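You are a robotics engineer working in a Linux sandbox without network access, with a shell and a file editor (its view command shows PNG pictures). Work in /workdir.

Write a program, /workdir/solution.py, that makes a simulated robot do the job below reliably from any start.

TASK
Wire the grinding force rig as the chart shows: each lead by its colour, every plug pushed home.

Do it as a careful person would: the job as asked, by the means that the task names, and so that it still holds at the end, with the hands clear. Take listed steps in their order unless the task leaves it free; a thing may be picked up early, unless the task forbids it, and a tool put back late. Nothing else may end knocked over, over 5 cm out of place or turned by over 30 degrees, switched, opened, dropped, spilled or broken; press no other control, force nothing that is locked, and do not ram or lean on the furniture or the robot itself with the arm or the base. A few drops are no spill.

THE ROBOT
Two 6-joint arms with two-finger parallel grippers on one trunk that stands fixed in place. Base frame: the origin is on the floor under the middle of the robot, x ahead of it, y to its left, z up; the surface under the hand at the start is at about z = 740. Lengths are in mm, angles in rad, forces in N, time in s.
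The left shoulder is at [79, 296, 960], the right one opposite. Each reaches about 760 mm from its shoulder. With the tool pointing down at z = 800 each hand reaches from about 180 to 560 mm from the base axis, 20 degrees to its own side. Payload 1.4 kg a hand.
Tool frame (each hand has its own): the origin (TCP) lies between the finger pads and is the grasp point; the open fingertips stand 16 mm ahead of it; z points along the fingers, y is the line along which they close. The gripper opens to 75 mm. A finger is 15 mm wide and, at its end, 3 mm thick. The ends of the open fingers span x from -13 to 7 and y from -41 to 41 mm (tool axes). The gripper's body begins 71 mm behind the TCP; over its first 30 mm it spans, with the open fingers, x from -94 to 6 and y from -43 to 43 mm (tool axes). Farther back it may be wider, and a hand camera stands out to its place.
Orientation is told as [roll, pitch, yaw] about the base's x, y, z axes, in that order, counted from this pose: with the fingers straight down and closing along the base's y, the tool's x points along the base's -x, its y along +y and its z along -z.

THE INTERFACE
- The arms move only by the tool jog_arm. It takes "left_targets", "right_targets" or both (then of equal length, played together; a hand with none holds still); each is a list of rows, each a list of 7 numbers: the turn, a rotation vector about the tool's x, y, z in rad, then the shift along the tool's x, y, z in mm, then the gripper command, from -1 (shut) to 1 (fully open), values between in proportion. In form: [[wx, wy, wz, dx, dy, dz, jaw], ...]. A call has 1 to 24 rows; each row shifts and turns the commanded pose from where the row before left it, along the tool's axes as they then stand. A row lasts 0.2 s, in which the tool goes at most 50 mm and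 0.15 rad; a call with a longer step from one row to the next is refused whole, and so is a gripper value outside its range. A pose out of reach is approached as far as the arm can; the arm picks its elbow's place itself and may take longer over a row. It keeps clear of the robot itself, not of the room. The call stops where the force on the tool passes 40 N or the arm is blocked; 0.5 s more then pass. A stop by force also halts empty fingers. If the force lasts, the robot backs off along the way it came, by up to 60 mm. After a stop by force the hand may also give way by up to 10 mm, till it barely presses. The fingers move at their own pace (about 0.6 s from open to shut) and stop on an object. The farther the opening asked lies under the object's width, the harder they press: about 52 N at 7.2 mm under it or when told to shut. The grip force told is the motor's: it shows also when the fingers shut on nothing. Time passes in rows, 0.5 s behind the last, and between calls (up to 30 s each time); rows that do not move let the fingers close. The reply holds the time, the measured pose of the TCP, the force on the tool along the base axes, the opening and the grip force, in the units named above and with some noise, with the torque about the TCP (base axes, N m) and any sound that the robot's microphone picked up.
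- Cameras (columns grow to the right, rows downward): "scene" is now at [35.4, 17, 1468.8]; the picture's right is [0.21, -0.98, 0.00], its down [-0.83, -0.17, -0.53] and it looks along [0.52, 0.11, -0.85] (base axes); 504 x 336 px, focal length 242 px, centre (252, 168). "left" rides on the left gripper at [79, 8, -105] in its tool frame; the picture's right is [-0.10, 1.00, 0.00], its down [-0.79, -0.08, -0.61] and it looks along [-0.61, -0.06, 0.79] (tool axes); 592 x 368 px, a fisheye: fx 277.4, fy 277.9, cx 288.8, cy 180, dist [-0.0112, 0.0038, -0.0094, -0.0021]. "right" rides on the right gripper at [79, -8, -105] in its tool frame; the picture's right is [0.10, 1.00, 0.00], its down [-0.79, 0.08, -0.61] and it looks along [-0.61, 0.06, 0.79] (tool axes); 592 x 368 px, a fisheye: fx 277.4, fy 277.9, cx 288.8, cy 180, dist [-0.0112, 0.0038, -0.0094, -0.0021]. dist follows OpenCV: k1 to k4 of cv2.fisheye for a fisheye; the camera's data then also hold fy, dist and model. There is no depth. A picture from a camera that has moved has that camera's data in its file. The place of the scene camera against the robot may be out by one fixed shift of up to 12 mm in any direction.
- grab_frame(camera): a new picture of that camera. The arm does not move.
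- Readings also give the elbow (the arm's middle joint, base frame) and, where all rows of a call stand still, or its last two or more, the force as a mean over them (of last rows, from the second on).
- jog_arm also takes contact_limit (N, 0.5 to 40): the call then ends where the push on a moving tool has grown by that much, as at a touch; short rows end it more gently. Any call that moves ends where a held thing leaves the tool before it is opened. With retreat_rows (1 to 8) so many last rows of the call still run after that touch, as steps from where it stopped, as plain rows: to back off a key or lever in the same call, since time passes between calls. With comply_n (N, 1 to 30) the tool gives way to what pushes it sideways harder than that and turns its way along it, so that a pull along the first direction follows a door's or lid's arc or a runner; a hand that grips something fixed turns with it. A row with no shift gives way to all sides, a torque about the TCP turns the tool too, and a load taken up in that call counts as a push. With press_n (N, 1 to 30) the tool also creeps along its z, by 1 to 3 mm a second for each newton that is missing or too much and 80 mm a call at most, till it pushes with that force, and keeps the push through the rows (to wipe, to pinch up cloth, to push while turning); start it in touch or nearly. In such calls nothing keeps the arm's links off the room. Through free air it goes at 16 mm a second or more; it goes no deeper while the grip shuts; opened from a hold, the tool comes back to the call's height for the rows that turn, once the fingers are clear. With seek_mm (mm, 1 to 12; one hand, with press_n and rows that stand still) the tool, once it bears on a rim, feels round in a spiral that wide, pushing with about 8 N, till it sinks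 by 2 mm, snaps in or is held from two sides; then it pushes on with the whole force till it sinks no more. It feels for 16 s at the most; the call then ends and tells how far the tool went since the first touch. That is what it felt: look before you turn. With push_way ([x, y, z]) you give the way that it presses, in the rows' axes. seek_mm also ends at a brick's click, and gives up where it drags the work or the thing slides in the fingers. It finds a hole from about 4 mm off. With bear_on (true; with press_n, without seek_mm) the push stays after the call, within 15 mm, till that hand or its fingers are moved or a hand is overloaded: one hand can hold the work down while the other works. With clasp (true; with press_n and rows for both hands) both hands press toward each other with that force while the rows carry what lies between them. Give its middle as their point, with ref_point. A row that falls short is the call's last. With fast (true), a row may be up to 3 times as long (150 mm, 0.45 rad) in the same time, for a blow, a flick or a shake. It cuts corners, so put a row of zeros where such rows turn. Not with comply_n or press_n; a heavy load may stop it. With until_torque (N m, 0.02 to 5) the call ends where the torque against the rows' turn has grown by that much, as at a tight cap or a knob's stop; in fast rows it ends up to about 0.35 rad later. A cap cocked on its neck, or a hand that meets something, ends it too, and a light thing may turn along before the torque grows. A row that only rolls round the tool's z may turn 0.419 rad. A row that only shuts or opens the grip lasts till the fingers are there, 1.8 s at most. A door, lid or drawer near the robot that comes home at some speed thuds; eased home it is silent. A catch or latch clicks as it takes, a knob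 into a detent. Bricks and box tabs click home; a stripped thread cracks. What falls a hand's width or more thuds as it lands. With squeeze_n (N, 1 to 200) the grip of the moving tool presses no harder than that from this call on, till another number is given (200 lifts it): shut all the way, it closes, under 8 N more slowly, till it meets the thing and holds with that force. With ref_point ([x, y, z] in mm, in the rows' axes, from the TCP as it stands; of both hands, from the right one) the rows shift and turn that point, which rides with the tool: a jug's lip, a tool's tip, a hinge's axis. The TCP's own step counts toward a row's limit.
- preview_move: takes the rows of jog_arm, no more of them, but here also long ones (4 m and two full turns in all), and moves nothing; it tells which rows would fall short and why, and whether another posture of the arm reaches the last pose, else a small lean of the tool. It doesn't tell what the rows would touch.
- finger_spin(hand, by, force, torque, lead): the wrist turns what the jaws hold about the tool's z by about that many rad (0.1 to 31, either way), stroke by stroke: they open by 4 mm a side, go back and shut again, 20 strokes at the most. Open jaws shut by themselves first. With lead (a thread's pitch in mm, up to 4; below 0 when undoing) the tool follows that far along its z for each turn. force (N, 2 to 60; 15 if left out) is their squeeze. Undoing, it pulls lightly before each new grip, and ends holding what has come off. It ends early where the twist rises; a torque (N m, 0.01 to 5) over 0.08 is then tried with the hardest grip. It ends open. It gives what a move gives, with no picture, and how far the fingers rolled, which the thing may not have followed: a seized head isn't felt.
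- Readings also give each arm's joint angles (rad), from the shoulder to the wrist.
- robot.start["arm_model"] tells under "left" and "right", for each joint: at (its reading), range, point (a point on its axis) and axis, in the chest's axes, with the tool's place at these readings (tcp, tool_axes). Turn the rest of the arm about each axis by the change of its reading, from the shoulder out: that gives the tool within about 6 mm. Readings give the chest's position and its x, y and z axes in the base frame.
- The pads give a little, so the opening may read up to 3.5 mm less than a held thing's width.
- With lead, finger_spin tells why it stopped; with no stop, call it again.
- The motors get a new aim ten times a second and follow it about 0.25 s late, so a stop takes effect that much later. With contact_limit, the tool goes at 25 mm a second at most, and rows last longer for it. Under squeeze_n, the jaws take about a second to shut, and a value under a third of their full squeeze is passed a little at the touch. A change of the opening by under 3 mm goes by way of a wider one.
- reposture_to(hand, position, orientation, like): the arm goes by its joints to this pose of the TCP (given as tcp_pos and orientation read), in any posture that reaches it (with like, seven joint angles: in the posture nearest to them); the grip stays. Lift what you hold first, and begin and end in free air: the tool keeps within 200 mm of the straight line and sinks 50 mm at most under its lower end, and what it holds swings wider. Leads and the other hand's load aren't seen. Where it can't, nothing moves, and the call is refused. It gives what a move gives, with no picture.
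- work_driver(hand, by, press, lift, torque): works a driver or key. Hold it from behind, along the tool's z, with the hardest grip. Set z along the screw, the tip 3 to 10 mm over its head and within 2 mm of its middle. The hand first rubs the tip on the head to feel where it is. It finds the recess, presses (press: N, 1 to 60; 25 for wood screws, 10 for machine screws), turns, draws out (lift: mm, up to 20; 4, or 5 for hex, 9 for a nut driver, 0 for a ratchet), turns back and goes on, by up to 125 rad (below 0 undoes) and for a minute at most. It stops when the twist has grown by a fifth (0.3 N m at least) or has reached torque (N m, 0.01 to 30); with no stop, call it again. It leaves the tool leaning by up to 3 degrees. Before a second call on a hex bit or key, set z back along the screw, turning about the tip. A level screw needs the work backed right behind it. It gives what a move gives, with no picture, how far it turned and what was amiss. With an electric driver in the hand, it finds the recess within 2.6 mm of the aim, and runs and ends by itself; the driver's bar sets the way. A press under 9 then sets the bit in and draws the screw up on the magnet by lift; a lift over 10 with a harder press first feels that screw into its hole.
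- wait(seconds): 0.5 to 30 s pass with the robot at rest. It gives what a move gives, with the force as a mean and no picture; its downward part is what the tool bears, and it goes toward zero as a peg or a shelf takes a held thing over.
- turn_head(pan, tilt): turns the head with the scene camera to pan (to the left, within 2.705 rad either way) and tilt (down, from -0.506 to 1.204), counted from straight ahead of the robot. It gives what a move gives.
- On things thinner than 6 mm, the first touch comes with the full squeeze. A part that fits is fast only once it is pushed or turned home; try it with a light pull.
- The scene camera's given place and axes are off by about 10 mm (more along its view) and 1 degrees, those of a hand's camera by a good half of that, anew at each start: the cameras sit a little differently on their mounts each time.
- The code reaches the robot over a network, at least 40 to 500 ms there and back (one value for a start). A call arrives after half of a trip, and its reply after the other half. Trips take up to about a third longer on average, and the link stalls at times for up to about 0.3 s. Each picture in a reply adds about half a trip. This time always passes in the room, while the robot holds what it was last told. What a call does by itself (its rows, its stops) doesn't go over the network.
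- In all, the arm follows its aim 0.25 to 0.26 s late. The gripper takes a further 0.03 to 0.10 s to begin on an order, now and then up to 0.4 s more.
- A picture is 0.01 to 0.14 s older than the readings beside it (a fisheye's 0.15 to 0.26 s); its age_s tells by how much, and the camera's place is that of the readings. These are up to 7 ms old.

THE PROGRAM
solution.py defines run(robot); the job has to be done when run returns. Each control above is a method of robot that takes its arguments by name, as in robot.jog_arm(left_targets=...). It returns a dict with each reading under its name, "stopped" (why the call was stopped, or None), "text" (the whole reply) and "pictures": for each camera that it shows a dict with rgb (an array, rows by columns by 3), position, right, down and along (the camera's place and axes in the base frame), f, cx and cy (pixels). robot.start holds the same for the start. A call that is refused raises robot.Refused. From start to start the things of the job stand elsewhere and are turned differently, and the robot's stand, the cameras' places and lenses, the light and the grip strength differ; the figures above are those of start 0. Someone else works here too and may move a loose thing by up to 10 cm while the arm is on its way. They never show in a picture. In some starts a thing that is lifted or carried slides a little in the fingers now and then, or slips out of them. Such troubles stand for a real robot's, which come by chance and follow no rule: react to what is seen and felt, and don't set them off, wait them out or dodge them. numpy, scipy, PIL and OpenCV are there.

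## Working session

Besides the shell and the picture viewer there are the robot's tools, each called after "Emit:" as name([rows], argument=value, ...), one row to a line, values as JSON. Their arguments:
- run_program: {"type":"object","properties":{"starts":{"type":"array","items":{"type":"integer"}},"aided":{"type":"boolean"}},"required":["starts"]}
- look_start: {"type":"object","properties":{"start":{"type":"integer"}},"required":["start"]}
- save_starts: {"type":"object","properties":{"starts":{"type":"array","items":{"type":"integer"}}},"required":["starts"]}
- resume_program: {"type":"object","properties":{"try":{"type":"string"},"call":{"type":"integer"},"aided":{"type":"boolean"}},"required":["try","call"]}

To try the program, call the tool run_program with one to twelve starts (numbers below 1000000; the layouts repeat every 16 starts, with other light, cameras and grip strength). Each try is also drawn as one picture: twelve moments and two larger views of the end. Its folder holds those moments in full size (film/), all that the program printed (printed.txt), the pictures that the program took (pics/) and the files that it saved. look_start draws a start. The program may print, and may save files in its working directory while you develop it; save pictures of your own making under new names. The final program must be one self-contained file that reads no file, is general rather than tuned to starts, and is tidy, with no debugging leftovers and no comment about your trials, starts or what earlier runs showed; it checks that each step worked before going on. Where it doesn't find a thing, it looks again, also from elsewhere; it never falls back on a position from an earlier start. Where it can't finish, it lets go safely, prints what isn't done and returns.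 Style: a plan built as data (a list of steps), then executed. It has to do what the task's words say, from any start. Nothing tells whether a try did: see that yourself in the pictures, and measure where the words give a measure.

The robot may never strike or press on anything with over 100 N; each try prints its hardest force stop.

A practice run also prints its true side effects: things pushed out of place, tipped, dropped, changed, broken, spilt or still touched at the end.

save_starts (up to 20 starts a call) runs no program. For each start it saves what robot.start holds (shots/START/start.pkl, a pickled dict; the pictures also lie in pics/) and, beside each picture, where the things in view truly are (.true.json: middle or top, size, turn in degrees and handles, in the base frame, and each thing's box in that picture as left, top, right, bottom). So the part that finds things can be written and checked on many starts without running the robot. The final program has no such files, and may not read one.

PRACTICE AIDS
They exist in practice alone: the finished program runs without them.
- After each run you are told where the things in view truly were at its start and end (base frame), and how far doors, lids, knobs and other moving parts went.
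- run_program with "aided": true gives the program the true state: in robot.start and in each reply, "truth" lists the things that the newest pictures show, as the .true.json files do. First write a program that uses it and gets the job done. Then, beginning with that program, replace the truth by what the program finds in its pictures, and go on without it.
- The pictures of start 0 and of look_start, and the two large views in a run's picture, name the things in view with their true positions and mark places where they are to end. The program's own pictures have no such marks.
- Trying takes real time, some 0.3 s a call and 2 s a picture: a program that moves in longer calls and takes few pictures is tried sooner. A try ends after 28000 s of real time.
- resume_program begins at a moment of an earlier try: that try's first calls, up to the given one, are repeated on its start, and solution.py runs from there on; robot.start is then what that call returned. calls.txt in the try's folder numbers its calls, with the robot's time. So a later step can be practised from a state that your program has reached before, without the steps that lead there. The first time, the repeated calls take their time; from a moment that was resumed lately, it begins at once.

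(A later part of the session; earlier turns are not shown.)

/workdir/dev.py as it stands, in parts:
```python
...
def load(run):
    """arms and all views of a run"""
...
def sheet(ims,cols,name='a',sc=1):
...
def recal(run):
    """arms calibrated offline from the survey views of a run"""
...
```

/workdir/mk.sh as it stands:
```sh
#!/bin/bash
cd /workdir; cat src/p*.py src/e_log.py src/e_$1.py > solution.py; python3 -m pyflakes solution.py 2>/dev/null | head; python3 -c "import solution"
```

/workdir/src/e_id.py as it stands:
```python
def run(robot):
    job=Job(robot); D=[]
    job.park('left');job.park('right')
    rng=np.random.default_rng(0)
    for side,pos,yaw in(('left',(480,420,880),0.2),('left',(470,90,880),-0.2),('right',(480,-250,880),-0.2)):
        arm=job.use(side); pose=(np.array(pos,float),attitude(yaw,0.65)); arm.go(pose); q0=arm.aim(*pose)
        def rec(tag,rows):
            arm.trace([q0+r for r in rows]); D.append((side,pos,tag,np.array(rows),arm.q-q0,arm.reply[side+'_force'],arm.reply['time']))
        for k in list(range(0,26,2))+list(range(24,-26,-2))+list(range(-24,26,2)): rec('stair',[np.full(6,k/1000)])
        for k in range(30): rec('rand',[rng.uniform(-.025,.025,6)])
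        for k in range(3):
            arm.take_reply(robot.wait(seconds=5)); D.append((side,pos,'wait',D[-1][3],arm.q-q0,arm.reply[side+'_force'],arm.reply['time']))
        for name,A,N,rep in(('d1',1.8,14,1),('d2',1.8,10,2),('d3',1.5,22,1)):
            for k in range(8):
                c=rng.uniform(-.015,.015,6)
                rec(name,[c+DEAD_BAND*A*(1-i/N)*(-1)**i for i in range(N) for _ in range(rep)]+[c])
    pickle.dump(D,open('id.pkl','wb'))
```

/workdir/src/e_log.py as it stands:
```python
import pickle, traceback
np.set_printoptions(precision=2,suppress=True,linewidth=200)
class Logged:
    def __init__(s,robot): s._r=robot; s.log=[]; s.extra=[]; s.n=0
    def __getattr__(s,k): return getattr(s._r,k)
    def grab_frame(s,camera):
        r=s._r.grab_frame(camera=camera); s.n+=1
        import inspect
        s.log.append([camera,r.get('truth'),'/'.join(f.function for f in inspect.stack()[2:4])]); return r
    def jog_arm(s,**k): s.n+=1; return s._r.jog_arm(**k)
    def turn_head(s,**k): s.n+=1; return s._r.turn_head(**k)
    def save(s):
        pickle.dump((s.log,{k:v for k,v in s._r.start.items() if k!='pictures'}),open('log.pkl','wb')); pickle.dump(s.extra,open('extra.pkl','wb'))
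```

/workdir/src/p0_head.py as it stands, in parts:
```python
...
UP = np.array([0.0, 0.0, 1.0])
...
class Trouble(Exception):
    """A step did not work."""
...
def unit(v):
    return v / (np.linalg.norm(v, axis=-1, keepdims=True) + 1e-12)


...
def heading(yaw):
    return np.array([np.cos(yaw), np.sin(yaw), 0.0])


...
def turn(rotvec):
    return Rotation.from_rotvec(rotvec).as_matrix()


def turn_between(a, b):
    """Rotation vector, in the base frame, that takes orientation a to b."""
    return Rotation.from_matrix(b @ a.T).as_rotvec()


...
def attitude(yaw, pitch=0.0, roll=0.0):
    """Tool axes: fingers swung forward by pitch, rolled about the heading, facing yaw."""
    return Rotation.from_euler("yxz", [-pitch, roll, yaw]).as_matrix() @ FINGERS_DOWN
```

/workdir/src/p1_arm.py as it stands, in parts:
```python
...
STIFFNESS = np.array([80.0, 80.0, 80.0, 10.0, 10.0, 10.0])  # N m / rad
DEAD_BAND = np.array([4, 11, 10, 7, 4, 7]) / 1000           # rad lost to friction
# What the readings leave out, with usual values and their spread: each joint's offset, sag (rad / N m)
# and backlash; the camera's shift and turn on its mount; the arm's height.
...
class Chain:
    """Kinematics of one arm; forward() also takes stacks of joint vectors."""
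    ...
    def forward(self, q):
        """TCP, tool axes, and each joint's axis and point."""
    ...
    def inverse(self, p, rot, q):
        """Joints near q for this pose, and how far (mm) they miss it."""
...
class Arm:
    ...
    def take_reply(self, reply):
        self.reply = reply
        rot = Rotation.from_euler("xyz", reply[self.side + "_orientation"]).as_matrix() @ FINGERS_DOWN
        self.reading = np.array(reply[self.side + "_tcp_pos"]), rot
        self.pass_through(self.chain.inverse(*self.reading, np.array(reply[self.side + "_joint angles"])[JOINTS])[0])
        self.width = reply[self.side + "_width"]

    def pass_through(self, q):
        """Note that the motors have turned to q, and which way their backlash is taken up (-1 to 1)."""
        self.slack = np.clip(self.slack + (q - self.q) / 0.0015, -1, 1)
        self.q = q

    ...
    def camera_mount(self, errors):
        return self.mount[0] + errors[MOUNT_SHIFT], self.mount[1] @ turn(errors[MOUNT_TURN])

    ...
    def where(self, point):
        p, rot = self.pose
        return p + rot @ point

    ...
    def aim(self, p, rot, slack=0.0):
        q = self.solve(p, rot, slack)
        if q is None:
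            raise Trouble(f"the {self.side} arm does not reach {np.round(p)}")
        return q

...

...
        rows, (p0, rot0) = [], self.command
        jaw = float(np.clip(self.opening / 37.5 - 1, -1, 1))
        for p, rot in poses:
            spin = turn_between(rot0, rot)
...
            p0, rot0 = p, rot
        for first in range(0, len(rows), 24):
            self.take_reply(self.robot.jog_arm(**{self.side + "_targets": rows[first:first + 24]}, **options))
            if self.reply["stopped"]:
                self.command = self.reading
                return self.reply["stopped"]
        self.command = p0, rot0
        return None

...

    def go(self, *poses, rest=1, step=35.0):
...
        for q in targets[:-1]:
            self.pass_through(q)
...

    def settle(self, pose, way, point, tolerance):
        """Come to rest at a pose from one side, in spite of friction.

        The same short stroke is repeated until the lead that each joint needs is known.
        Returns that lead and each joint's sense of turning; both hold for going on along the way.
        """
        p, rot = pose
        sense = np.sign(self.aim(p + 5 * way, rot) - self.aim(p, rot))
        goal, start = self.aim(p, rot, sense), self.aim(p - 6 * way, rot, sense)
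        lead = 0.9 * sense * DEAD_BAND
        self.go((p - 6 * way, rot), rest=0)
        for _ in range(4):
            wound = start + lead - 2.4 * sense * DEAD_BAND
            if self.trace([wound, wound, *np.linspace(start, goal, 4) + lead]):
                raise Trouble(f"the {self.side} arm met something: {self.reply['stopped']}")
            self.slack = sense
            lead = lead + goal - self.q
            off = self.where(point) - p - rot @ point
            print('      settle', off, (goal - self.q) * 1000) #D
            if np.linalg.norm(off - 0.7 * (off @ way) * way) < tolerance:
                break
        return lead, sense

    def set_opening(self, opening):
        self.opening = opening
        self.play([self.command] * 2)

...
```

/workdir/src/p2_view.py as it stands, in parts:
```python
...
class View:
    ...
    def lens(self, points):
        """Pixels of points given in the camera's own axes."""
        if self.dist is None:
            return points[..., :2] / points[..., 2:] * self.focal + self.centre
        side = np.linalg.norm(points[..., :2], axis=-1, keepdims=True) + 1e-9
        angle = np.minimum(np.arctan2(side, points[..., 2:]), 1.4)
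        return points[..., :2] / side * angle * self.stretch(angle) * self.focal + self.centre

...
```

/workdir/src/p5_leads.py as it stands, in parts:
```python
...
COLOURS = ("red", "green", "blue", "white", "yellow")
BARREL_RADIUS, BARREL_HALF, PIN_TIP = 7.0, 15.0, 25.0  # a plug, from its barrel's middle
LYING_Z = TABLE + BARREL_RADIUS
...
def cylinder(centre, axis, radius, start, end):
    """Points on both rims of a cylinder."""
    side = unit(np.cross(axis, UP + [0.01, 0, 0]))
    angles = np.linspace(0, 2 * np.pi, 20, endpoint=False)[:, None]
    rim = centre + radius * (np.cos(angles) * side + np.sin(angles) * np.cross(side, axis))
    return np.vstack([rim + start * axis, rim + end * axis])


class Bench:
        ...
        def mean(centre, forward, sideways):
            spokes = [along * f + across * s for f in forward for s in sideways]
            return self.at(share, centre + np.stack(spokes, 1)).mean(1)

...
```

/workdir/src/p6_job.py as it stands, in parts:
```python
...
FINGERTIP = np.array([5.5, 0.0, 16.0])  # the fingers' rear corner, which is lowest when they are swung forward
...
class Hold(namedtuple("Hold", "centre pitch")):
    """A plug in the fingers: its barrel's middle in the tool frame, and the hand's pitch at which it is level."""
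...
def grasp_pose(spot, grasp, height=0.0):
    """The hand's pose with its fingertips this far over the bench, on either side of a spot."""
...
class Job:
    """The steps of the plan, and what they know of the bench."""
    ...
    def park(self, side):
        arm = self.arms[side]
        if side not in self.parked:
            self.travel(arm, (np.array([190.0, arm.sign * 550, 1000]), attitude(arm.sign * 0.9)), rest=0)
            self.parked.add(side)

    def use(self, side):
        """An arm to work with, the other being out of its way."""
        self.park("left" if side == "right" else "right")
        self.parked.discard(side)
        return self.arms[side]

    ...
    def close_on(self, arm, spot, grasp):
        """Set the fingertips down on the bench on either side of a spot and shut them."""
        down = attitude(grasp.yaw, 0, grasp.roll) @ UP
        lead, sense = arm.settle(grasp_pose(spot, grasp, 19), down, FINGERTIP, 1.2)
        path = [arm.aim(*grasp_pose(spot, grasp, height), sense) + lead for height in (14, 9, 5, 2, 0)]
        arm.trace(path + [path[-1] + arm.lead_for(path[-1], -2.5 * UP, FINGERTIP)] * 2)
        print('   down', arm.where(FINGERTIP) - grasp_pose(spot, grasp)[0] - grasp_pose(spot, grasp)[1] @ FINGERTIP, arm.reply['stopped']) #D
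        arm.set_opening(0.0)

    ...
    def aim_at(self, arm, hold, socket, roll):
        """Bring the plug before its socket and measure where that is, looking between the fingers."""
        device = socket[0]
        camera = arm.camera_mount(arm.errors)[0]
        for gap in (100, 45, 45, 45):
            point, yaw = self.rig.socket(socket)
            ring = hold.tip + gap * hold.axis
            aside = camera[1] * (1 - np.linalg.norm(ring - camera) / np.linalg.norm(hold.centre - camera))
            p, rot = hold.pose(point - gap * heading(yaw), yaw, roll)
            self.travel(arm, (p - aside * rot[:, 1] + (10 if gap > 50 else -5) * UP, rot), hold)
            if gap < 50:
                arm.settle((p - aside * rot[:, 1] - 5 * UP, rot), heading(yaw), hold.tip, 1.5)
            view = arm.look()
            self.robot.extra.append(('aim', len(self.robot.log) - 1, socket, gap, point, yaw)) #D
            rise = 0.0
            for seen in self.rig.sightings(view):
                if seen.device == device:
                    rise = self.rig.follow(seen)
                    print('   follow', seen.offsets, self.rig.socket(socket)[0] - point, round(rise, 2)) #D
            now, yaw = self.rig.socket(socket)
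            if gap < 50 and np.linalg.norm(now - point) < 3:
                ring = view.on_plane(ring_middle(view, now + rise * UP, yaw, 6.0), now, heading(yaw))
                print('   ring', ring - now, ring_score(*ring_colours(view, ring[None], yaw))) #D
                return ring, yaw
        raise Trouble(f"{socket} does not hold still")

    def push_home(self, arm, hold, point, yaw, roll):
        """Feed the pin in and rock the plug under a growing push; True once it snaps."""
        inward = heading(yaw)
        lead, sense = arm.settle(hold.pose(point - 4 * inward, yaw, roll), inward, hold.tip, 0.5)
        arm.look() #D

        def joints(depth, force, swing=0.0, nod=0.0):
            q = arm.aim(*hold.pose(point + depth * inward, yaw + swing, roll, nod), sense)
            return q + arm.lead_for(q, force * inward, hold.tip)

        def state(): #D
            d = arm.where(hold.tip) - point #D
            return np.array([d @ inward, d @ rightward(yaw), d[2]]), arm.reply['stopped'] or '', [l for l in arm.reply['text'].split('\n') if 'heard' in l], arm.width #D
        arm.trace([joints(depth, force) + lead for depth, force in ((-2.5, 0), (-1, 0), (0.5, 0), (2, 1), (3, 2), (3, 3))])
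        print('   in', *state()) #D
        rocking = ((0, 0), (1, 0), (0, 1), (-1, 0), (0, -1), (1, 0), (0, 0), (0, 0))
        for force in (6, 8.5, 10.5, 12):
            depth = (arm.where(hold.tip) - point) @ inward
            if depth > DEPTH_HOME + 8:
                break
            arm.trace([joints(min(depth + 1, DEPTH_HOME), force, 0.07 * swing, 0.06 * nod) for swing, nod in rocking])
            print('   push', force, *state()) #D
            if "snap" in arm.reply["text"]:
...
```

```bash
cd /workdir && python - <<'EOF'
import re
s=open('src/p1_arm.py').read()
a=s.index('    def play(self'); b=s.index('    def go(self')
new='''    def play(self, poses, step=48.0, **options):
        """Go straight through poses of the motors' own frame; return why the call stopped, if it did."""
        rows, (p0, rot0) = [], self.command
        jaw = float(np.clip(self.opening / 37.5 - 1, -1, 1))
        for p, rot in poses:
            spin = turn_between(rot0, rot)
            count = int(max(np.linalg.norm(p - p0) / step, np.linalg.norm(spin) / 0.14)) + 1
            for k in range(count):
                axes = turn(spin * k / count) @ rot0
                rows.append([*map(float, spin @ axes / count), *map(float, (p - p0) @ axes / count), jaw])
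            p0, rot0 = p, rot
        for first in range(0, len(rows), 24):
            self.take_reply(self.robot.jog_arm(**{self.side + "_targets": rows[first:first + 24]}, **options))
            if self.reply["stopped"]:
                self.command = self.reading
                return self.reply["stopped"]
        self.command = p0, rot0
        return None

    def trace(self, targets, step=48.0):
        """Aim the motors at one joint target after the other."""
        return self.play([self.chain.forward(q)[:2] for q in targets], step)

'''
s=s[:a]+new+s[b:]
a=s.index('    def go(self'); b=s.index('    def settle(')
new='''    def go(self, *poses, rest=1, step=35.0):
        targets = [self.aim(*pose) for pose in poses]
        for q in targets[:-1]:
            self.pass_through(q)
        if self.trace(targets + targets[-1:] * rest, step):
            raise Trouble(f"the {self.side} arm was stopped: {self.reply['stopped']}")

'''
s=s[:a]+new+s[b:]
open('src/p1_arm.py','w').write(s)
EOF
sed -i "s/(('d1',2.2,14,1),('d2',2.0,10,2),('d3',3.0,22,1))/(('d1',1.8,14,1),('d2',1.8,10,2),('d3',1.5,22,1))/" src/e_id.py && ./mk.sh id
```

```text
(no output)
```

Emit:
run_program(starts=[1])

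```text
start 1: the program ran to its end; ended at 604 s after 366 calls; force stops 0; side effects: none; picture: runs/024_start1/film.png
truly, at the start (base frame, mm): red lead middle [427.0, 315.0, 742.0]; red plug middle [432.0, 519.0, 746.0], turned -1.0 degrees; red plug middle [422.0, 110.0, 746.0], turned -1.0 degrees; green lead middle [379.0, 282.0, 742.0]; green plug middle [395.0, 486.0, 746.0], turned -4.0 degrees; green plug middle [364.0, 77.0, 746.0], turned -4.0 degrees; blue lead middle [292.0, 309.0, 742.0]; blue plug middle [285.0, 514.0, 746.0], turned 2.0 degrees; blue plug middle [299.0, 104.0, 746.0], turned 2.0 degrees; white lead middle [438.0, -154.0, 742.0]; white plug middle [418.0, -11.0, 746.0], turned 8.0 degrees; white plug middle [459.0, -298.0, 746.0], turned 8.0 degrees; yellow lead middle [345.0, -163.0, 742.0]; yellow plug middle [335.0, -19.0, 746.0], turned 4.0 degrees; yellow plug middle [355.0, -307.0, 746.0], turned 4.0 degrees; force plate middle [579.0, 374.0, 789.0], turned -110.0 degrees
truly, at the end (base frame, mm): red lead middle [427.0, 315.0, 742.0]; red plug middle [432.0, 519.0, 746.0], turned -1.0 degrees; red plug middle [422.0, 110.0, 746.0], turned -1.0 degrees; green lead middle [379.0, 282.0, 742.0]; green plug middle [395.0, 486.0, 746.0], turned -4.0 degrees; green plug middle [364.0, 77.0, 746.0], turned -4.0 degrees; blue lead middle [292.0, 309.0, 742.0]; blue plug middle [285.0, 514.0, 746.0], turned 2.0 degrees; blue plug middle [299.0, 104.0, 746.0], turned 2.0 degrees; white lead middle [438.0, -154.0, 742.0]; white plug middle [418.0, -11.0, 746.0], turned 8.0 degrees; white plug middle [459.0, -298.0, 746.0], turned 8.0 degrees; yellow lead middle [345.0, -163.0, 742.0]; yellow plug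 middle [335.0, -19.0, 746.0], turned 4.0 degrees; yellow plug middle [355.0, -307.0, 746.0], turned 4.0 degrees; heat probe middle [565.0, -252.0, 803.0], turned -101.0 degrees
```

```bash
cd /workdir && cat > t_id.py <<'EOF'
from dev import *
D=pickle.load(open('runs/024_start1/id.pkl','rb'))
try:
    import matplotlib; matplotlib.use('Agg'); import matplotlib.pyplot as plt; have=True
except Exception as e: have=False
keys=[]
for d in D:
    if d[:2] not in keys: keys.append(d[:2])
ims=[]
for k in keys:
    S=[d for d in D if d[:2]==k]
    for j in range(6):
        im=np.full((240,240,3),255,np.uint8)
        f=lambda c,q:(int(120+c*4000),int(120-q*4000))
        cv2.line(im,f(-.03,-.03),f(.03,.03),(200,200,200))
        P=[f(d[3][-1][j],d[4][j]) for d in S if d[2]=='stair']
        for a,b in zip(P,P[1:]): cv2.line(im,a,b,(255,0,0))
        for d in S:
            if d[2]=='rand': cv2.circle(im,f(d[3][-1][j],d[4][j]),2,(0,0,255),-1)
        cv2.rectangle(im,(0,0),(239,239),(0,0,0)); ims.append(im)
    print(k)
    for tag in('wait','d1','d2','d3'):
        E=np.array([(d[4]-d[3][-1])*1000 for d in S if d[2]==tag]); print('  ',tag,'mean',E.mean(0),'sd',E.std(0))
sheet(ims,6)
EOF
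python t_id.py
```

```text
('left', (480, 420, 880))
   wait mean [ -5.38  -4.53  -6.9   -2.18 -10.07  -7.45] sd [0.02 0.2  1.55 1.01 0.04 0.02]
   d1 mean [-2.92  2.02 -1.5   4.43 -0.5  -2.5 ] sd [1.79 2.41 2.39 2.38 3.23 2.11]
   d2 mean [-5.22  1.97 -0.89  5.79 -3.34 -3.88] sd [1.35 1.55 3.28 2.5  2.25 2.54]
   d3 mean [-4.42  1.23 -1.4   7.19 -1.83 -3.64] sd [2.06 0.86 2.34 2.18 2.97 1.99]
('left', (470, 90, 880))
   wait mean [ -1.91 -14.33   6.91   8.8   -8.5    5.23] sd [0.22 0.56 1.2  0.89 1.03 0.23]
   d1 mean [-2.77 -7.8   7.82  6.48 -3.57 -1.79] sd [1.58 1.23 3.04 3.24 2.21 2.97]
   d2 mean [ -3.25 -10.19   9.35   5.21  -3.86  -1.51] sd [1.17 2.44 3.79 2.56 0.99 1.77]
   d3 mean [ -3.33 -10.71   6.35   7.99  -3.21  -1.72] sd [1.41 1.79 2.81 3.71 2.81 2.56]
('right', (480, -250, 880))
   wait mean [ 0.32 -0.51 -2.88  0.22  7.4   4.83] sd [0.12 0.54 0.65 1.03 0.34 0.09]
   d1 mean [ 0.73  5.02 -0.89 -2.18  0.29  1.34] sd [0.86 2.36 2.73 2.29 1.58 2.04]
   d2 mean [-0.58  7.01 -1.94 -1.94 -0.53  0.33] sd [1.43 1.81 1.51 1.27 1.87 1.9 ]
   d3 mean [-3.37  8.28 -3.   -1.34 -3.82 -2.15] sd [0.92 2.04 2.23 2.21 2.73 2.39]
```

View /workdir/v/a.png

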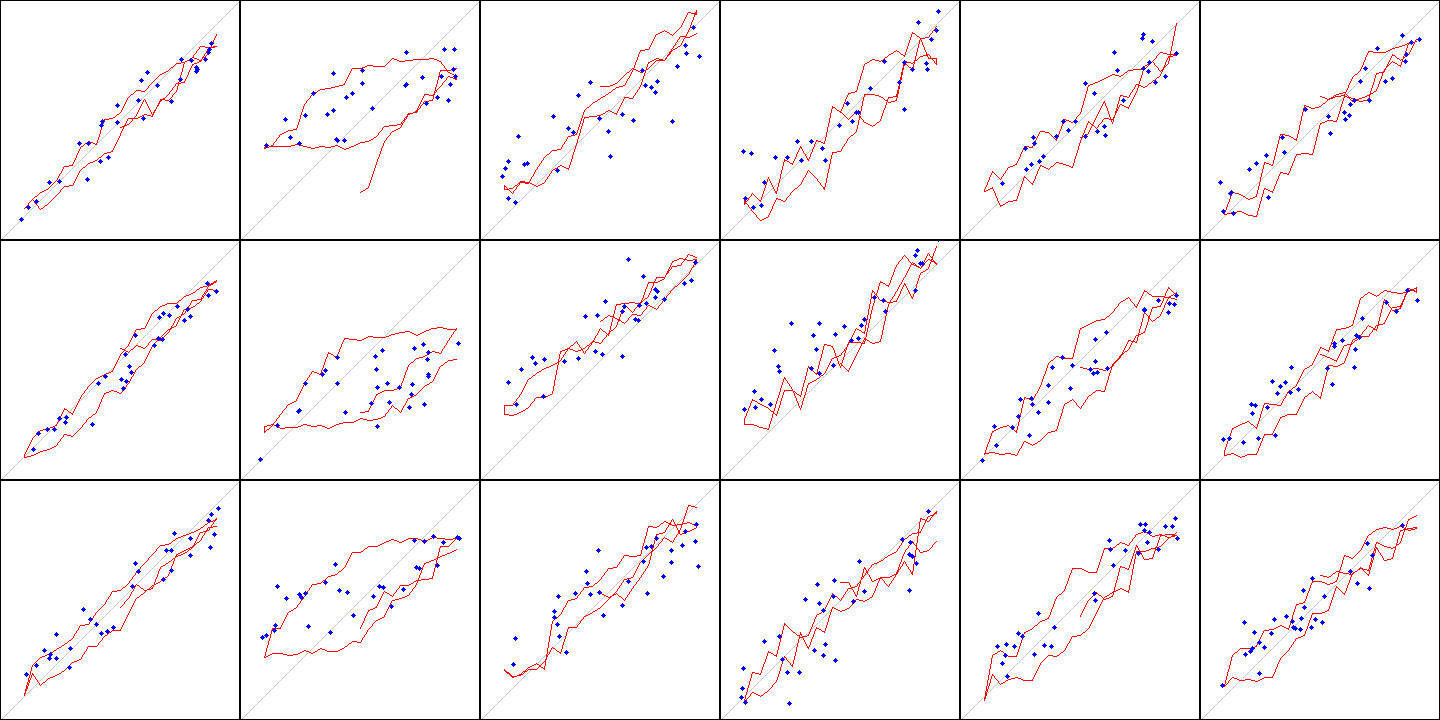

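```bash
cd /workdir && cat > t_id2.py <<'EOF'
from dev import *
D=pickle.load(open('runs/024_start1/id.pkl','rb'))
st=pickle.load(open('shots/1/start.pkl','rb'))
S=[d for d in D if d[:2]==('left',(480,420,880))]
ch=Chain(st,'left'); q0=ch.inverse(np.array([480,420,875.]),attitude(0.2,0.65),ch.home)[0]
print(q0)
for d in S:
    if d[2] in('stair','wait'):
        p,R=ch.forward(q0+d[4])[:2]; pc,Rc=ch.forward(q0+d[3][-1])[:2]
        print(d[2],int(round(d[3][-1][0]*1000)),(d[4]-d[3][-1])*1000,'pos',p-pc,'rot',turn_between(Rc,R)*1000,round(d[6],1))
EOF
python t_id2.py | head -70
```

```text
[-0.29  0.32  1.97  0.2   1.52 -0.07]
stair 0 [ -1.84 -18.04   8.38   2.23  -4.46   5.89] pos [-1.68 -0.71  4.48] rot [-4.76 -8.85  3.81] 8.0
stair 2 [ -3.03 -18.99   6.36  -1.89  -5.28   3.01] pos [-0.22  0.26  6.  ] rot [ -1.64 -15.47   2.24] 8.8
stair 4 [ -2.77 -15.     5.11  -1.87  -3.28   2.33] pos [-0.18  0.53  4.74] rot [ -0.53 -12.3    2.67] 9.6
stair 6 [ -0.83 -11.46   5.18  -6.73  -1.38   0.83] pos [0.67 0.3  3.76] rot [  2.13 -12.88   0.68] 10.3
stair 8 [ -6.51 -10.96   4.92  -9.58  -8.79  -3.47] pos [0.95 1.85 3.97] rot [ -0.36 -16.58  -1.48] 11.1
stair 10 [ -5.32 -11.95   1.98 -10.11  -3.95  -4.61] pos [2.05 2.52 5.36] rot [  5.23 -19.62  -0.72] 11.8
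stair 12 [ -5.7  -10.73   0.97  -6.26  -6.3   -5.83] pos [1.53 2.18 4.76] rot [  2.88 -16.13  -2.69] 12.6
stair 14 [ -4.91 -11.87   0.86  -8.22  -5.04  -6.53] pos [2.14 2.24 5.44] rot [  5.07 -18.85  -3.32] 13.3
stair 16 [-6.71 -9.5  -1.21 -1.42 -7.96 -3.32] pos [1.14 2.09 4.43] rot [ -1.08 -13.08  -0.55] 14.1
stair 18 [ -4.25 -11.84  -0.52  -3.87  -8.4   -3.41] pos [1.97 1.14 5.39] rot [ -0.34 -17.11  -3.32] 14.8
stair 20 [ -5.41 -11.75  -1.41  -4.15  -8.78  -6.56] pos [2.2  1.79 5.65] rot [  1.32 -17.89  -4.95] 15.6
stair 22 [ -4.11 -11.07   0.11  -5.6   -6.18  -2.87] pos [2.04 1.44 5.  ] rot [  1.07 -17.01  -1.71] 16.4
stair 24 [ -5.55 -13.91   3.34 -10.02  -7.75  -4.48] pos [2.09 1.88 5.53] rot [  1.71 -21.05  -2.47] 17.1
stair 24 [ -5.52 -13.16   2.31  -8.74  -7.68  -4.5 ] pos [2.09 1.88 5.43] rot [  1.51 -20.08  -2.47] 17.9
stair 22 [ -3.76 -10.02   4.99  -6.55  -5.71  -2.77] pos [0.52 0.93 3.12] rot [  0.04 -12.12  -1.71] 18.6
stair 20 [-1.68 -5.3   3.2   0.49 -3.02 -1.68] pos [-0.74  0.09  1.09] rot [-1.07 -2.04 -1.39] 19.4
stair 18 [-2.29 -2.56  3.24  3.84 -3.36 -0.18] pos [-1.78 -0.07 -0.35] rot [-3.81  3.61  0.27] 20.1
stair 16 [-1.6  -0.82  6.5  -0.05 -3.38  0.93] pos [-2.11 -0.52 -1.72] rot [-4.74  4.54  0.47] 20.9
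stair 14 [ 0.21  1.03  7.34  3.26 -1.49  2.77] pos [-3.14 -1.37 -3.08] rot [-5.91 10.53  1.24] 21.6
stair 12 [0.48 2.8  5.6  4.22 0.39 5.19] pos [-2.94 -1.23 -3.36] rot [-6.08 11.62  4.  ] 22.4
stair 10 [1.43 4.58 7.45 4.69 0.79 2.32] pos [-3.75 -1.69 -4.75] rot [-5.33 15.98  0.92] 23.1
stair 8 [1.28 7.46 4.21 7.02 3.3  2.74] pos [-3.53 -1.16 -5.15] rot [-4.19 18.37  2.86] 23.9
stair 6 [1.15 7.33 2.51 7.89 4.27 0.08] pos [-3.2  -0.72 -4.67] rot [-1.7  17.98  1.4 ] 24.7
stair 4 [3.43 9.42 4.11 3.23 5.38 1.84] pos [-2.67 -1.49 -5.6 ] rot [-1.62 17.09  1.22] 25.4
stair 2 [ 3.5  11.56  4.62  4.62  6.7   3.19] pos [-3.33 -1.56 -6.82] rot [-2.58 21.1   3.02] 26.2
stair 0 [ 1.86 12.92  5.39  1.95  1.66  3.4 ] pos [-3.08 -1.64 -7.36] rot [-6.53 19.39  1.85] 26.9
stair -2 [ 2.37 14.77  6.23  5.43  1.37  5.  ] pos [-4.13 -2.31 -8.8 ] rot [-9.52 25.02  2.45] 27.7
stair -4 [ 4.03 12.77  6.36 -1.81  4.11  7.53] pos [-2.34 -2.18 -7.28] rot [-6.38 16.61  4.44] 28.4
stair -6 [-0.21 14.43  2.36  0.9   0.8   0.97] pos [-2.14 -0.47 -6.95] rot [-5.17 16.98  1.46] 29.2
stair -8 [ 2.68 15.86  3.76 -2.12  4.87  4.04] pos [-1.85 -1.15 -7.73] rot [-3.93 17.36  3.5 ] 29.9
stair -10 [ 3.08 17.52  2.65  3.3   7.12  6.36] pos [-2.76 -1.33 -8.7 ] rot [-5.47 23.3   6.31] 30.7
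stair -12 [ 0.68 18.28  4.48  0.98  5.17  0.58] pos [-3.14 -0.42 -9.4 ] rot [-3.59 23.79  2.99] 31.5
stair -14 [ 2.36 17.99  4.5   4.22  7.35  3.31] pos [-3.62 -1.11 -9.69] rot [-4.6  26.79  4.82] 32.2
stair -16 [ 0.91 13.68  3.68 -2.43  4.88 -3.04] pos [-1.75  0.01 -6.84] rot [ 0.97 15.75 -0.15] 33.0
stair -18 [ 0.9  15.39  2.07  3.51  6.23 -1.82] pos [-2.61 -0.09 -7.74] rot [-0.68 21.67  1.68] 33.7
stair -20 [ 1.83 16.28  4.39 -0.45  5.2   1.42] pos [-2.36 -0.78 -8.47] rot [-3.3  20.29  2.6 ] 34.5
stair -22 [ 2.16 15.75  3.56  3.72  9.12  3.92] pos [-2.99 -0.57 -8.51] rot [-2.95 23.54  6.72] 35.2
stair -24 [ 1.97 16.99  7.58  2.85  6.29  0.58] pos [ -4.02  -1.17 -10.34] rot [-4.32 27.48  2.55] 36.0
stair -24 [ 1.8  17.09  6.56  3.78  6.18  0.45] pos [ -3.92  -1.07 -10.14] rot [-4.32 27.48  2.55] 36.8
stair -22 [ 2.09 15.41  4.8  -0.89  5.17 -1.16] pos [-2.29 -0.77 -8.21] rot [-1.47 19.74  0.38] 37.5
stair -20 [-2.49 13.37  4.6  -5.18 -1.63 -2.79] pos [-1.54  0.52 -6.69] rot [-3.35 12.13 -0.69] 38.3
stair -18 [-2.89 11.46  2.41 -6.2  -2.45 -5.92] pos [-0.58  1.01 -4.97] rot [-0.39  7.46 -3.21] 39.0
stair -16 [-2.86  9.89 -0.57 -3.66 -4.04 -8.23] pos [-0.02  1.01 -3.56] rot [ 0.5   5.46 -6.04] 39.8
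stair -14 [-2.73  7.32 -1.7  -6.48 -0.15 -3.24] pos [ 0.96  1.7  -1.76] rot [ 2.18 -0.44  0.14] 40.5
stair -12 [-4.32  4.93 -0.6  -5.97 -4.07 -6.09] pos [ 0.63  1.79 -1.16] rot [ 1.28 -1.76 -2.96] 41.3
stair -10 [-2.64  3.43 -1.36 -6.08 -1.43 -3.25] pos [ 1.12  1.48 -0.27] rot [ 2.14 -3.75 -0.78] 42.1
stair -8 [-2.9   1.08 -4.41 -4.58 -4.42 -5.6 ] pos [2.03 1.47 1.6 ] rot [ 2.5  -7.89 -4.22] 42.9
stair -6 [-4.   -0.26 -0.18 -8.58 -4.61 -2.62] pos [1.53 1.64 1.18] rot [ 0.82 -9.36 -0.91] 43.6
stair -4 [ -4.47  -3.31   4.75 -13.41  -7.02  -4.42] pos [1.25 1.42 1.35] rot [  0.93 -12.53  -3.33] 44.4
stair -2 [-5.86 -4.68  2.9  -6.07 -9.81 -6.61] pos [0.37 1.4  1.72] rot [-1.15 -8.99 -5.36] 45.2
stair 0 [-3.75 -5.56  1.13 -7.93 -5.36 -0.81] pos [1.51 1.28 2.86] rot [ -0.   -12.97  -0.15] 45.9
stair 2 [-1.6  -7.42  0.45 -6.74 -2.29 -2.18] pos [1.76 0.96 3.7 ] rot [  3.49 -13.4   -1.52] 46.7
stair 4 [-3.71 -8.15 -2.55 -6.87 -6.2  -4.4 ] pos [2.73 1.63 5.02] rot [  2.87 -17.73  -3.52] 47.4
stair 6 [-4.73 -7.7  -0.26  0.26 -5.57 -0.16] pos [0.37 1.29 3.27] rot [-2.02 -8.64  1.3 ] 48.2
stair 8 [-7.24 -9.5  -2.53 -1.65 -7.89 -2.57] pos [1.46 2.45 4.96] rot [ -0.74 -14.62   0.52] 48.9
stair 10 [ -4.99 -11.03  -1.69  -4.2   -6.14  -5.3 ] pos [2.05 2.02 5.56] rot [  3.03 -17.01  -2.9 ] 49.7
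stair 12 [ -7.01 -10.44   2.33  -7.72  -9.07  -6.89] pos [1.33 2.27 4.36] rot [  1.27 -16.46  -3.86] 50.5
stair 14 [ -6.77 -12.19   1.32  -9.24  -7.03  -2.36] pos [2.14 2.53 5.54] rot [  1.41 -20.63   0.78] 51.2
stair 16 [ -1.5  -11.45  -1.14  -1.89  -2.55  -3.86] pos [1.75 0.9  5.23] rot [  4.1  -14.04  -3.13] 52.0
stair 18 [ -2.29 -13.09  -0.05  -5.39  -3.38  -1.72] pos [2.27 1.15 5.89] rot [  3.31 -18.39  -1.05] 52.7
stair 20 [-5.18 -7.58  0.87  0.37 -7.85 -5.19] pos [0.08 1.18 2.78] rot [-1.72 -7.28 -3.5 ] 53.5
stair 22 [-5.28 -9.63 -1.48 -1.35 -7.77 -5.62] pos [1.43 1.63 4.51] rot [  0.19 -13.11  -3.71] 54.2
stair 24 [ -2.54 -11.11  -2.3   -0.59   0.19  -3.89] pos [1.69 1.79 5.24] rot [  5.97 -13.    -0.61] 55.0
wait 19 [ -5.39  -4.34  -8.65  -1.29 -10.12  -7.43] pos [3.29 1.93 4.73] rot [  0.06 -15.13  -6.48] 83.5
wait 19 [ -5.39  -4.46  -7.16  -1.66 -10.05  -7.48] pos [2.89 1.83 4.33] rot [ -0.14 -14.15  -6.48] 89.1
wait 19 [ -5.36  -4.81  -4.88  -3.59 -10.03  -7.44] pos [2.59 1.73 3.94] rot [ -0.14 -14.15  -6.48] 94.6
```

```bash
cd /workdir && cat > t_m.py <<'EOF'
from dev import *
D=pickle.load(open('runs/024_start1/id.pkl','rb'))
st=pickle.load(open('shots/1/start.pkl','rb'))
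keys=[]
for d in D:
    if d[:2] not in keys: keys.append(d[:2])
for k,yaw in zip(keys,(.2,-.2,-.2)):
    ch=Chain(st,k[0]); q0=ch.inverse(np.array(k[1])-[0,0,5.],attitude(yaw,0.65),ch.home)[0]
    p0,R0=ch.forward(q0)[:2]
    print(k,'dq/dfwd',(ch.inverse(p0+heading(yaw),R0,q0)[0]-q0)*1000,'dq/dup',(ch.inverse(p0+UP,R0,q0)[0]-q0)*1000)
    S=[d for d in D if d[:2]==k]
    def err(d):
        p,R=ch.forward(q0+d[4])[:2]; pc,Rc=ch.forward(q0+d[3][-1])[:2]; return np.r_[p-pc,turn_between(Rc,R)*1000]
    T=[d for d in S if d[2]=='stair']
    print('  stair up sd',np.std([err(d) for d in T[-8:]+T[6:13]],0),'down',np.std([err(d) for d in T[29:38]],0))
    u=np.mean([d[3][-1]-d[4] for d in T[-8:]+T[6:13]],0); dn=np.mean([d[3][-1]-d[4] for d in T[29:38]],0); print('  band',(u-dn)*500,'bias',(u+dn)*500)
    for tag in('d1','d2','d3'): print('  ',tag,np.std([err(d) for d in S if d[2]==tag],0))
for z in (790,):
  for side,pos,yaw in(('left',(480,420,z),-0.3),('left',(480,420,z),0.3),('left',(470,90,z),0.3),('left',(470,90,z),-0.3),('right',(430,-250,z),0.3),('right',(430,0,z),-0.3)):
    ch=Chain(st,side); q0=ch.inverse(np.array(pos,float),attitude(yaw,0.65),ch.home)[0]; p0,R0=ch.forward(q0)[:2]
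    print(side,pos,yaw,q0,'dq/dfwd',(ch.inverse(p0+heading(yaw),R0,q0)[0]-q0)*1000,'dq/dup',(ch.inverse(p0+UP,R0,q0)[0]-q0)*1000)
EOF
python t_m.py
```

```text
('left', (480, 420, 880)) dq/dfwd [ 0.25  3.38 -4.64  1.25  0.15  0.2 ] dq/dup [ 0.   -1.79 -2.02  3.81  0.    0.  ]
  stair up sd [0.55 0.48 0.75 2.12 3.4  1.49] down [0.71 0.47 1.03 1.91 3.7  2.07]
  band [ 3.33 13.78  2.04  3.07  6.26  3.12] bias [ 1.49 -2.64 -2.04  1.56  0.01  1.41]
   d1 [0.94 0.49 1.38 1.94 4.57 1.61]
   d2 [0.97 0.54 0.96 2.01 3.66 1.9 ]
   d3 [0.39 0.54 0.74 2.17 1.06 1.54]
('left', (470, 90, 880)) dq/dfwd [-0.78  3.24 -4.72  1.36 -0.46 -0.65] dq/dup [-0.   -1.62 -2.01  3.62 -0.   -0.  ]
  stair up sd [0.51 0.31 1.07 1.87 2.47 1.67] down [0.8  0.44 0.69 2.25 3.17 1.75]
  band [ 2.67 13.25  4.65  1.82  5.08  3.43] bias [ 1.84  6.11 -6.86 -4.4   2.41  1.85]
   d1 [0.5  0.75 0.76 1.87 1.58 2.74]
   d2 [0.68 0.62 1.04 1.1  1.15 2.22]
   d3 [0.82 0.35 0.77 2.28 3.05 2.5 ]
('right', (480, -250, 880)) dq/dfwd [-1.01  3.15 -4.18  0.85 -0.59 -0.85] dq/dup [-0.   -1.82 -2.05  3.87 -0.   -0.  ]
  stair up sd [0.65 0.31 0.65 1.87 3.09 2.28] down [0.88 0.61 1.11 1.86 3.35 1.93]
  band [ 3.76 11.66  2.27  4.31  4.99  4.37] bias [ 0.42 -2.22 -0.95  1.77  0.63 -0.57]
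   d1 [0.86 0.47 1.33 1.23 4.4  2.37]
   d2 [0.41 0.53 0.79 1.14 1.71 2.13]
   d3 [0.5  0.38 0.86 1.36 2.91 2.89]
left (480, 420, 790) -0.3 [-0.37  0.56  1.99  0.05  1.18 -0.56] dq/dfwd [ 1.62  2.17 -3.7   0.96  0.83  1.5 ] dq/dup [ 0.   -2.61 -0.8   3.41  0.    0.  ]
left (480, 420, 790) 0.3 [-0.27  0.52  2.09 -0.12  1.59  0.02] dq/dfwd [-0.07  2.74 -4.79  2.05 -0.04 -0.05] dq/dup [-0.   -2.83 -0.74  3.58 -0.   -0.  ]
left (470, 90, 790) 0.3 [0.58 0.67 1.79 0.23 2.06 0.77] dq/dfwd [-1.86  1.8  -3.12  0.43 -0.81 -1.89] dq/dup [-0.   -2.29 -0.83  3.12 -0.   -0.  ]
left (470, 90, 790) -0.3 [ 0.5   0.59  1.97 -0.06  1.69  0.16] dq/dfwd [-0.51  2.75 -4.92  2.12 -0.3  -0.41] dq/dup [-0.   -2.6  -0.73  3.33 -0.   -0.  ]
right (430, -250, 790) 0.3 [ 0.1   0.35  2.37 -0.22  1.45 -0.16] dq/dfwd [ 0.65  2.68 -4.24  1.49  0.39  0.52] dq/dup [ 0.   -3.54 -0.85  4.4   0.    0.  ]
right (430, 0, 790) -0.3 [0.8  0.77 1.59 0.46 2.14 1.01] dq/dfwd [-2.01  1.27 -2.21 -0.28 -0.65 -2.27] dq/dup [-0.   -2.01 -0.9   2.92 -0.   -0.  ]
```

```bash
cd /workdir && cat > src/e_id.py <<'EOF'
def run(robot):
    job=Job(robot); D=[]
    job.park('left');job.park('right')
    side='left'; arm=job.use(side)
    for step,rows in((0.02,1),(0.1,1),(0.3,1),(1,1),(3,1),(0.1,10),(1,3)):
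        pose=(np.array((430,300,880.)),attitude(0.2,0.65)); arm.go(pose); arm.go((pose[0]+20*heading(0.2),pose[1]))
        E=[]
        for k in range(16):
            p,R=arm.command; arm.play([(p+heading(0.2)*step*(i+1),R) for i in range(rows)])
            E.append(np.r_[arm.reading[0]-arm.command[0],turn_between(arm.command[1],arm.reading[1])*1000])
        E=np.array(E); print(step,rows,np.diff(E,axis=0).std(0)/1.41)
    for k in range(8):
        r=robot.jog_arm(left_targets=[[0,0,0,0,0,0,1]]*2); print(r['left_tcp_pos'],r['left_orientation'])
    print(r['text'])
EOF
./mk.sh id
```

```text
(no output)
```

Emit:
run_program(starts=[1])

```text
start 1: the program ran to its end; ended at 148 s after 136 calls; force stops 0; side effects: none; picture: runs/025_start1/film.png
truly, at the start (base frame, mm): red lead middle [427.0, 315.0, 742.0]; red plug middle [432.0, 519.0, 746.0], turned -1.0 degrees; red plug middle [422.0, 110.0, 746.0], turned -1.0 degrees; green lead middle [379.0, 282.0, 742.0]; green plug middle [395.0, 486.0, 746.0], turned -4.0 degrees; green plug middle [364.0, 77.0, 746.0], turned -4.0 degrees; blue lead middle [292.0, 309.0, 742.0]; blue plug middle [285.0, 514.0, 746.0], turned 2.0 degrees; blue plug middle [299.0, 104.0, 746.0], turned 2.0 degrees; white lead middle [438.0, -154.0, 742.0]; white plug middle [418.0, -11.0, 746.0], turned 8.0 degrees; white plug middle [459.0, -298.0, 746.0], turned 8.0 degrees; yellow lead middle [345.0, -163.0, 742.0]; yellow plug middle [335.0, -19.0, 746.0], turned 4.0 degrees; yellow plug middle [355.0, -307.0, 746.0], turned 4.0 degrees; force plate middle [579.0, 374.0, 789.0], turned -110.0 degrees
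truly, at the end (base frame, mm): red lead middle [427.0, 315.0, 742.0]; red plug middle [432.0, 519.0, 746.0], turned -1.0 degrees; red plug middle [422.0, 110.0, 746.0], turned -1.0 degrees; green lead middle [379.0, 282.0, 742.0]; green plug middle [395.0, 486.0, 746.0], turned -4.0 degrees; green plug middle [364.0, 77.0, 746.0], turned -4.0 degrees; blue lead middle [292.0, 309.0, 742.0]; blue plug middle [285.0, 514.0, 746.0], turned 2.0 degrees; blue plug middle [299.0, 104.0, 746.0], turned 2.0 degrees; white lead middle [438.0, -154.0, 742.0]; white plug middle [418.0, -11.0, 746.0], turned 8.0 degrees; white plug middle [459.0, -298.0, 746.0], turned 8.0 degrees; yellow lead middle [345.0, -163.0, 742.0]; yellow plug middle [335.0, -19.0, 746.0], turned 4.0 degrees; yellow plug middle [355.0, -307.0, 746.0], turned 4.0 degrees; force plate middle [579.0, 374.0, 789.0], turned -110.0 degrees
0.02 1 [0.05 0.09 0.04 0.   0.   0.18]
0.1 1 [0.21 0.13 0.18 0.34 0.51 0.48]
0.3 1 [0.21 0.12 0.24 0.24 0.75 0.46]
1 1 [0.2  0.24 0.38 0.51 0.84 0.46]
3 1 [0.36 0.42 0.44 0.67 1.06 0.77]
0.1 10 [0.41 0.29 0.35 0.25 1.22 0.48]
1 3 [0.37 0.41 0.28 0.52 0.95 0.72]
[504.8, 314.1, 878.2] [-0.002, -0.667, 0.209]
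[504.9, 314.1, 878.3] [-0.002, -0.667, 0.209]
[504.9, 314.1, 878.3] [-0.002, -0.667, 0.209]
[505.0, 314.2, 878.3] [-0.002, -0.667, 0.209]
[505.0, 314.2, 878.3] [-0.002, -0.667, 0.209]
[505.1, 314.2, 878.4] [-0.002, -0.669, 0.209]
[505.1, 314.2, 878.4] [-0.002, -0.669, 0.209]
[505.2, 314.3, 878.4] [-0.002, -0.669, 0.209]
time: 148.0
left_tcp_pos: [505.2, 314.3, 878.4]
left_orientation: [-0.002, -0.669, 0.209]
left_force: [-0.7, 0.4, -0.8]
left_mean force: [-1.79, -0.02, 0.35]
left_wrist_torque: [-0.01, -0.02, 0.02]
left_width: 75.1
left_grip_force: 0.0
left_joint angles: [0.0, 0.34, 0.0, 1.941, 0.204, 1.698, 0.166]
left_elbow: [167.9, 299.9, 1209.1]
right_tcp_pos: [191.7, -550.3, 999.2]
right_orientation: [-0.007, -0.01, -0.895]
right_force: [-0.4, 0.0, 0.2]
right_mean force: [-0.34, 0.29, -0.06]
right_wrist_torque: [0.01, -0.01, 0.01]
right_width: 75.1
right_grip_force: 0.1
right_joint angles: [-1.059, 0.199, 0.0, 1.527, 1.403, 1.576, -0.164]
right_elbow: [95.1, -363.1, 1218.7]
left joints allow a turn about the tool's z of: [2.269, -1.92]
chest position: [-0.2, -0.0, 960.2]
chest axes: [[1.0, 0.0, 0.0], [0.0, 1.0, 0.0], [0.0, 0.0, 1.0]]
head pan, tilt: [0.305, 0.99]
```

```bash
cd /workdir && cat > t_h.py <<'EOF'
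from dev import *
arms,V,rig=recal('022_start1')
ex=pickle.load(open('runs/022_start1/extra.pkl','rb'))
h=Hold(*[e for e in ex if e[0]=='hold'][0][3]); print(h)
ims=[]
for v in V[-4:]:
    a=v.arm; place,axes=a.camera_mount(a.errors)
    c=v.lens((h.centre-place)@axes); x0,y0=np.round(c).astype(int)-[30,40]
    im=cv2.resize(v.rgb[y0:y0+80,x0:x0+60].clip(0,255),None,fx=6,fy=6,interpolation=cv2.INTER_CUBIC).clip(0,255)
    im=(255*(im/255)**0.7).astype(np.uint8); im2=im.copy()
    for r,s,e in((7,-15,15),(4,-25,-15),(2,15,25)):
        for P in v.lens((cylinder(h.centre,h.axis,r,s,e)-place)@axes):
            cv2.circle(im2,tuple(np.round((P-[x0,y0]+.5)*6-.5).astype(int)),1,(0,255,255),-1)
    ims+= [im[::-1,::-1],im2[::-1,::-1]]
print(place, np.degrees(np.arccos(unit(h.centre-place)@h.axis)), np.linalg.norm(h.centre-place))
sheet(ims,4)
EOF
python t_h.py
```

```text
Hold(centre=array([-4.33, -0.  , 13.99]), pitch=np.float64(0.6483240147582656))
[  78.83    5.81 -107.32] 18.55414501767379 147.1885305616359
```

View /workdir/v/a.png

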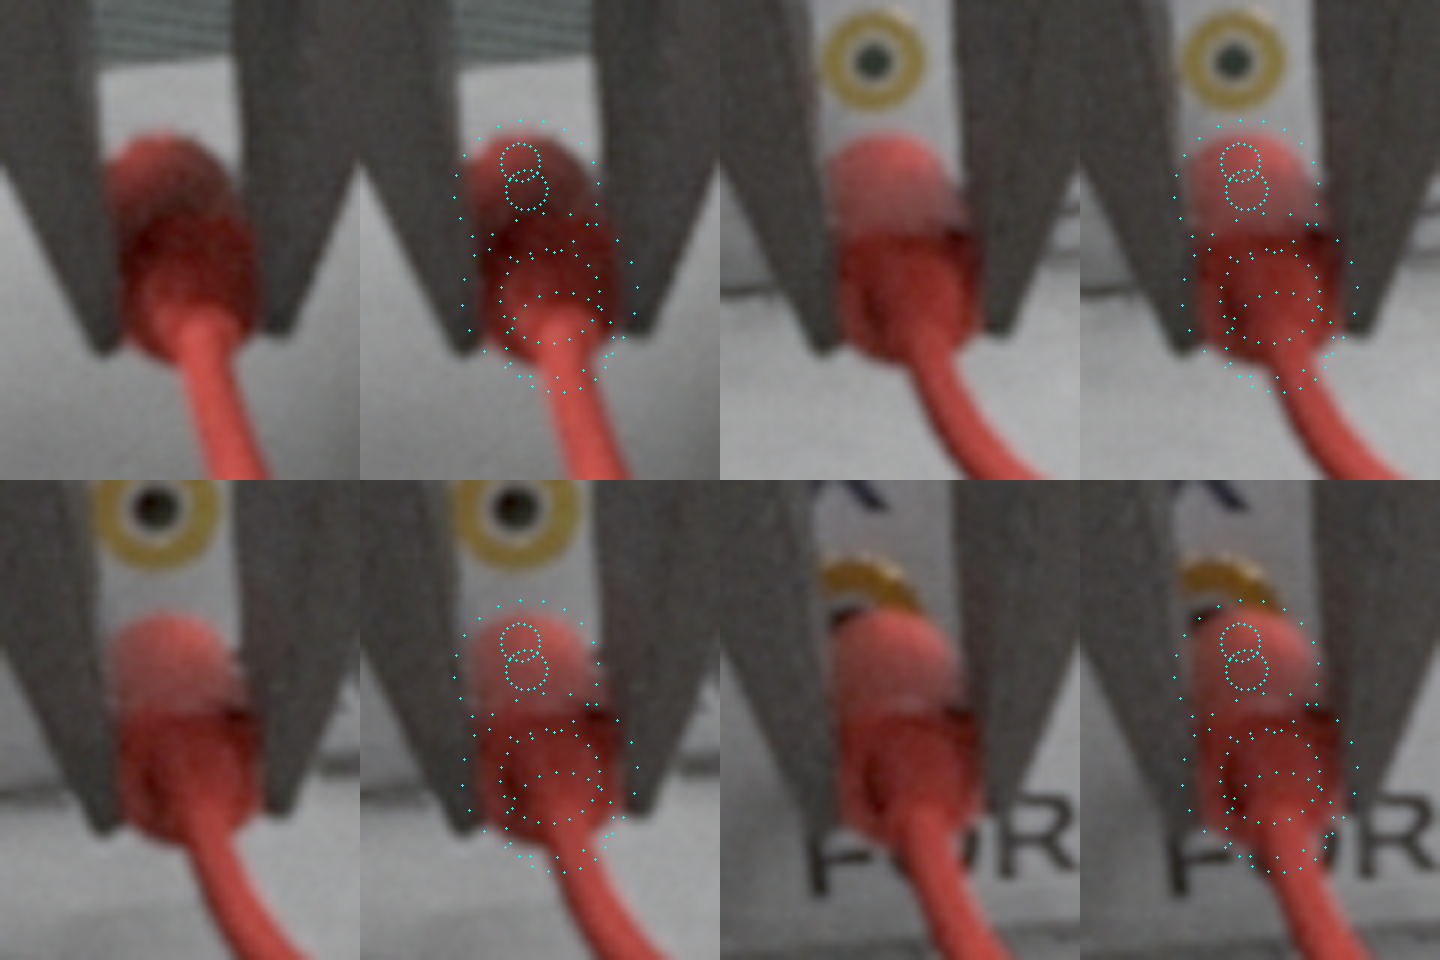

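```bash
cd /workdir && python - <<'EOF'
s=open('src/p1_arm.py').read()
a=s.index('    def settle('); b=s.index('    def set_opening')
new='''    def shift_by(self, *offsets):
        p, rot = self.command
        if self.play([(p + offset, rot) for offset in offsets]):
            raise Trouble(f"the {self.side} arm was stopped: {self.reply['stopped']}")

    def creep(self, point, goal, way, gaps):
        """Bring a point of the tool toward a goal in short straight steps, each mending the last one's error."""
        for last, gap in zip([np.inf, *gaps], gaps):
            error = goal - gap * way - self.where(point)
            ahead = error @ way
            self.shift_by(min(ahead, last - gap + 1) * way + 0.85 * (error - ahead * way))
            print('      creep', gap, self.where(point) - goal + gap * way) #D

'''
s=s[:a]+new+s[b:]
s=s.replace('DEAD_BAND = np.array([4, 11, 10, 7, 4, 7]) / 1000           # rad lost to friction\n','')
open('src/p1_arm.py','w').write(s)
s=open('src/p5_leads.py').read()
s=s.replace('BARREL_RADIUS, BARREL_HALF, PIN_TIP = 7.0,','BARREL_RADIUS, BARREL_HALF, PIN_TIP = 6.0,')
open('src/p5_leads.py','w').write(s)
s=open('src/p6_job.py').read()
a=s.index('        down = attitude(grasp.yaw, 0, grasp.roll) @ UP'); b=s.index("        print('   down'")
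s=s[:a]+'''        p, rot = grasp_pose(spot, grasp)
        arm.go(grasp_pose(spot, grasp, 27), rest=0)
        arm.creep(FINGERTIP, p + rot @ FINGERTIP, attitude(grasp.yaw, 0, grasp.roll) @ UP, (20, 15, 9, 4, 0, -2.5))
'''+s[b:]
s=s.replace("arm.settle((p - aside * rot[:, 1] - 5 * UP, rot), heading(yaw), hold.tip, 1.5)","arm.creep(hold.tip, point - aside * rot[:, 1] - 5 * UP, heading(yaw), (gap - 4,))")
s=s.replace("""        lead, sense = arm.settle(hold.pose(point - 4 * inward, yaw, roll), inward, hold.tip, 0.5)
""","""        arm.creep(hold.tip, point, inward, (22, 15, 10, 7, 4.5))
""")
s=s.replace("roll, nod), sense)","roll, nod), arm.slack)")
s=s.replace("""        arm.trace([joints(depth, force) + lead for depth, force in ((-2.5, 0), (-1, 0), (0.5, 0), (2, 1), (3, 2), (3, 3))])
""","""        arm.creep(hold.tip, point, inward, (2, -0.5, -3))
""")
open('src/p6_job.py','w').write(s)
EOF
./mk.sh try; python -c "import dev"
```

```text
(no output)
```

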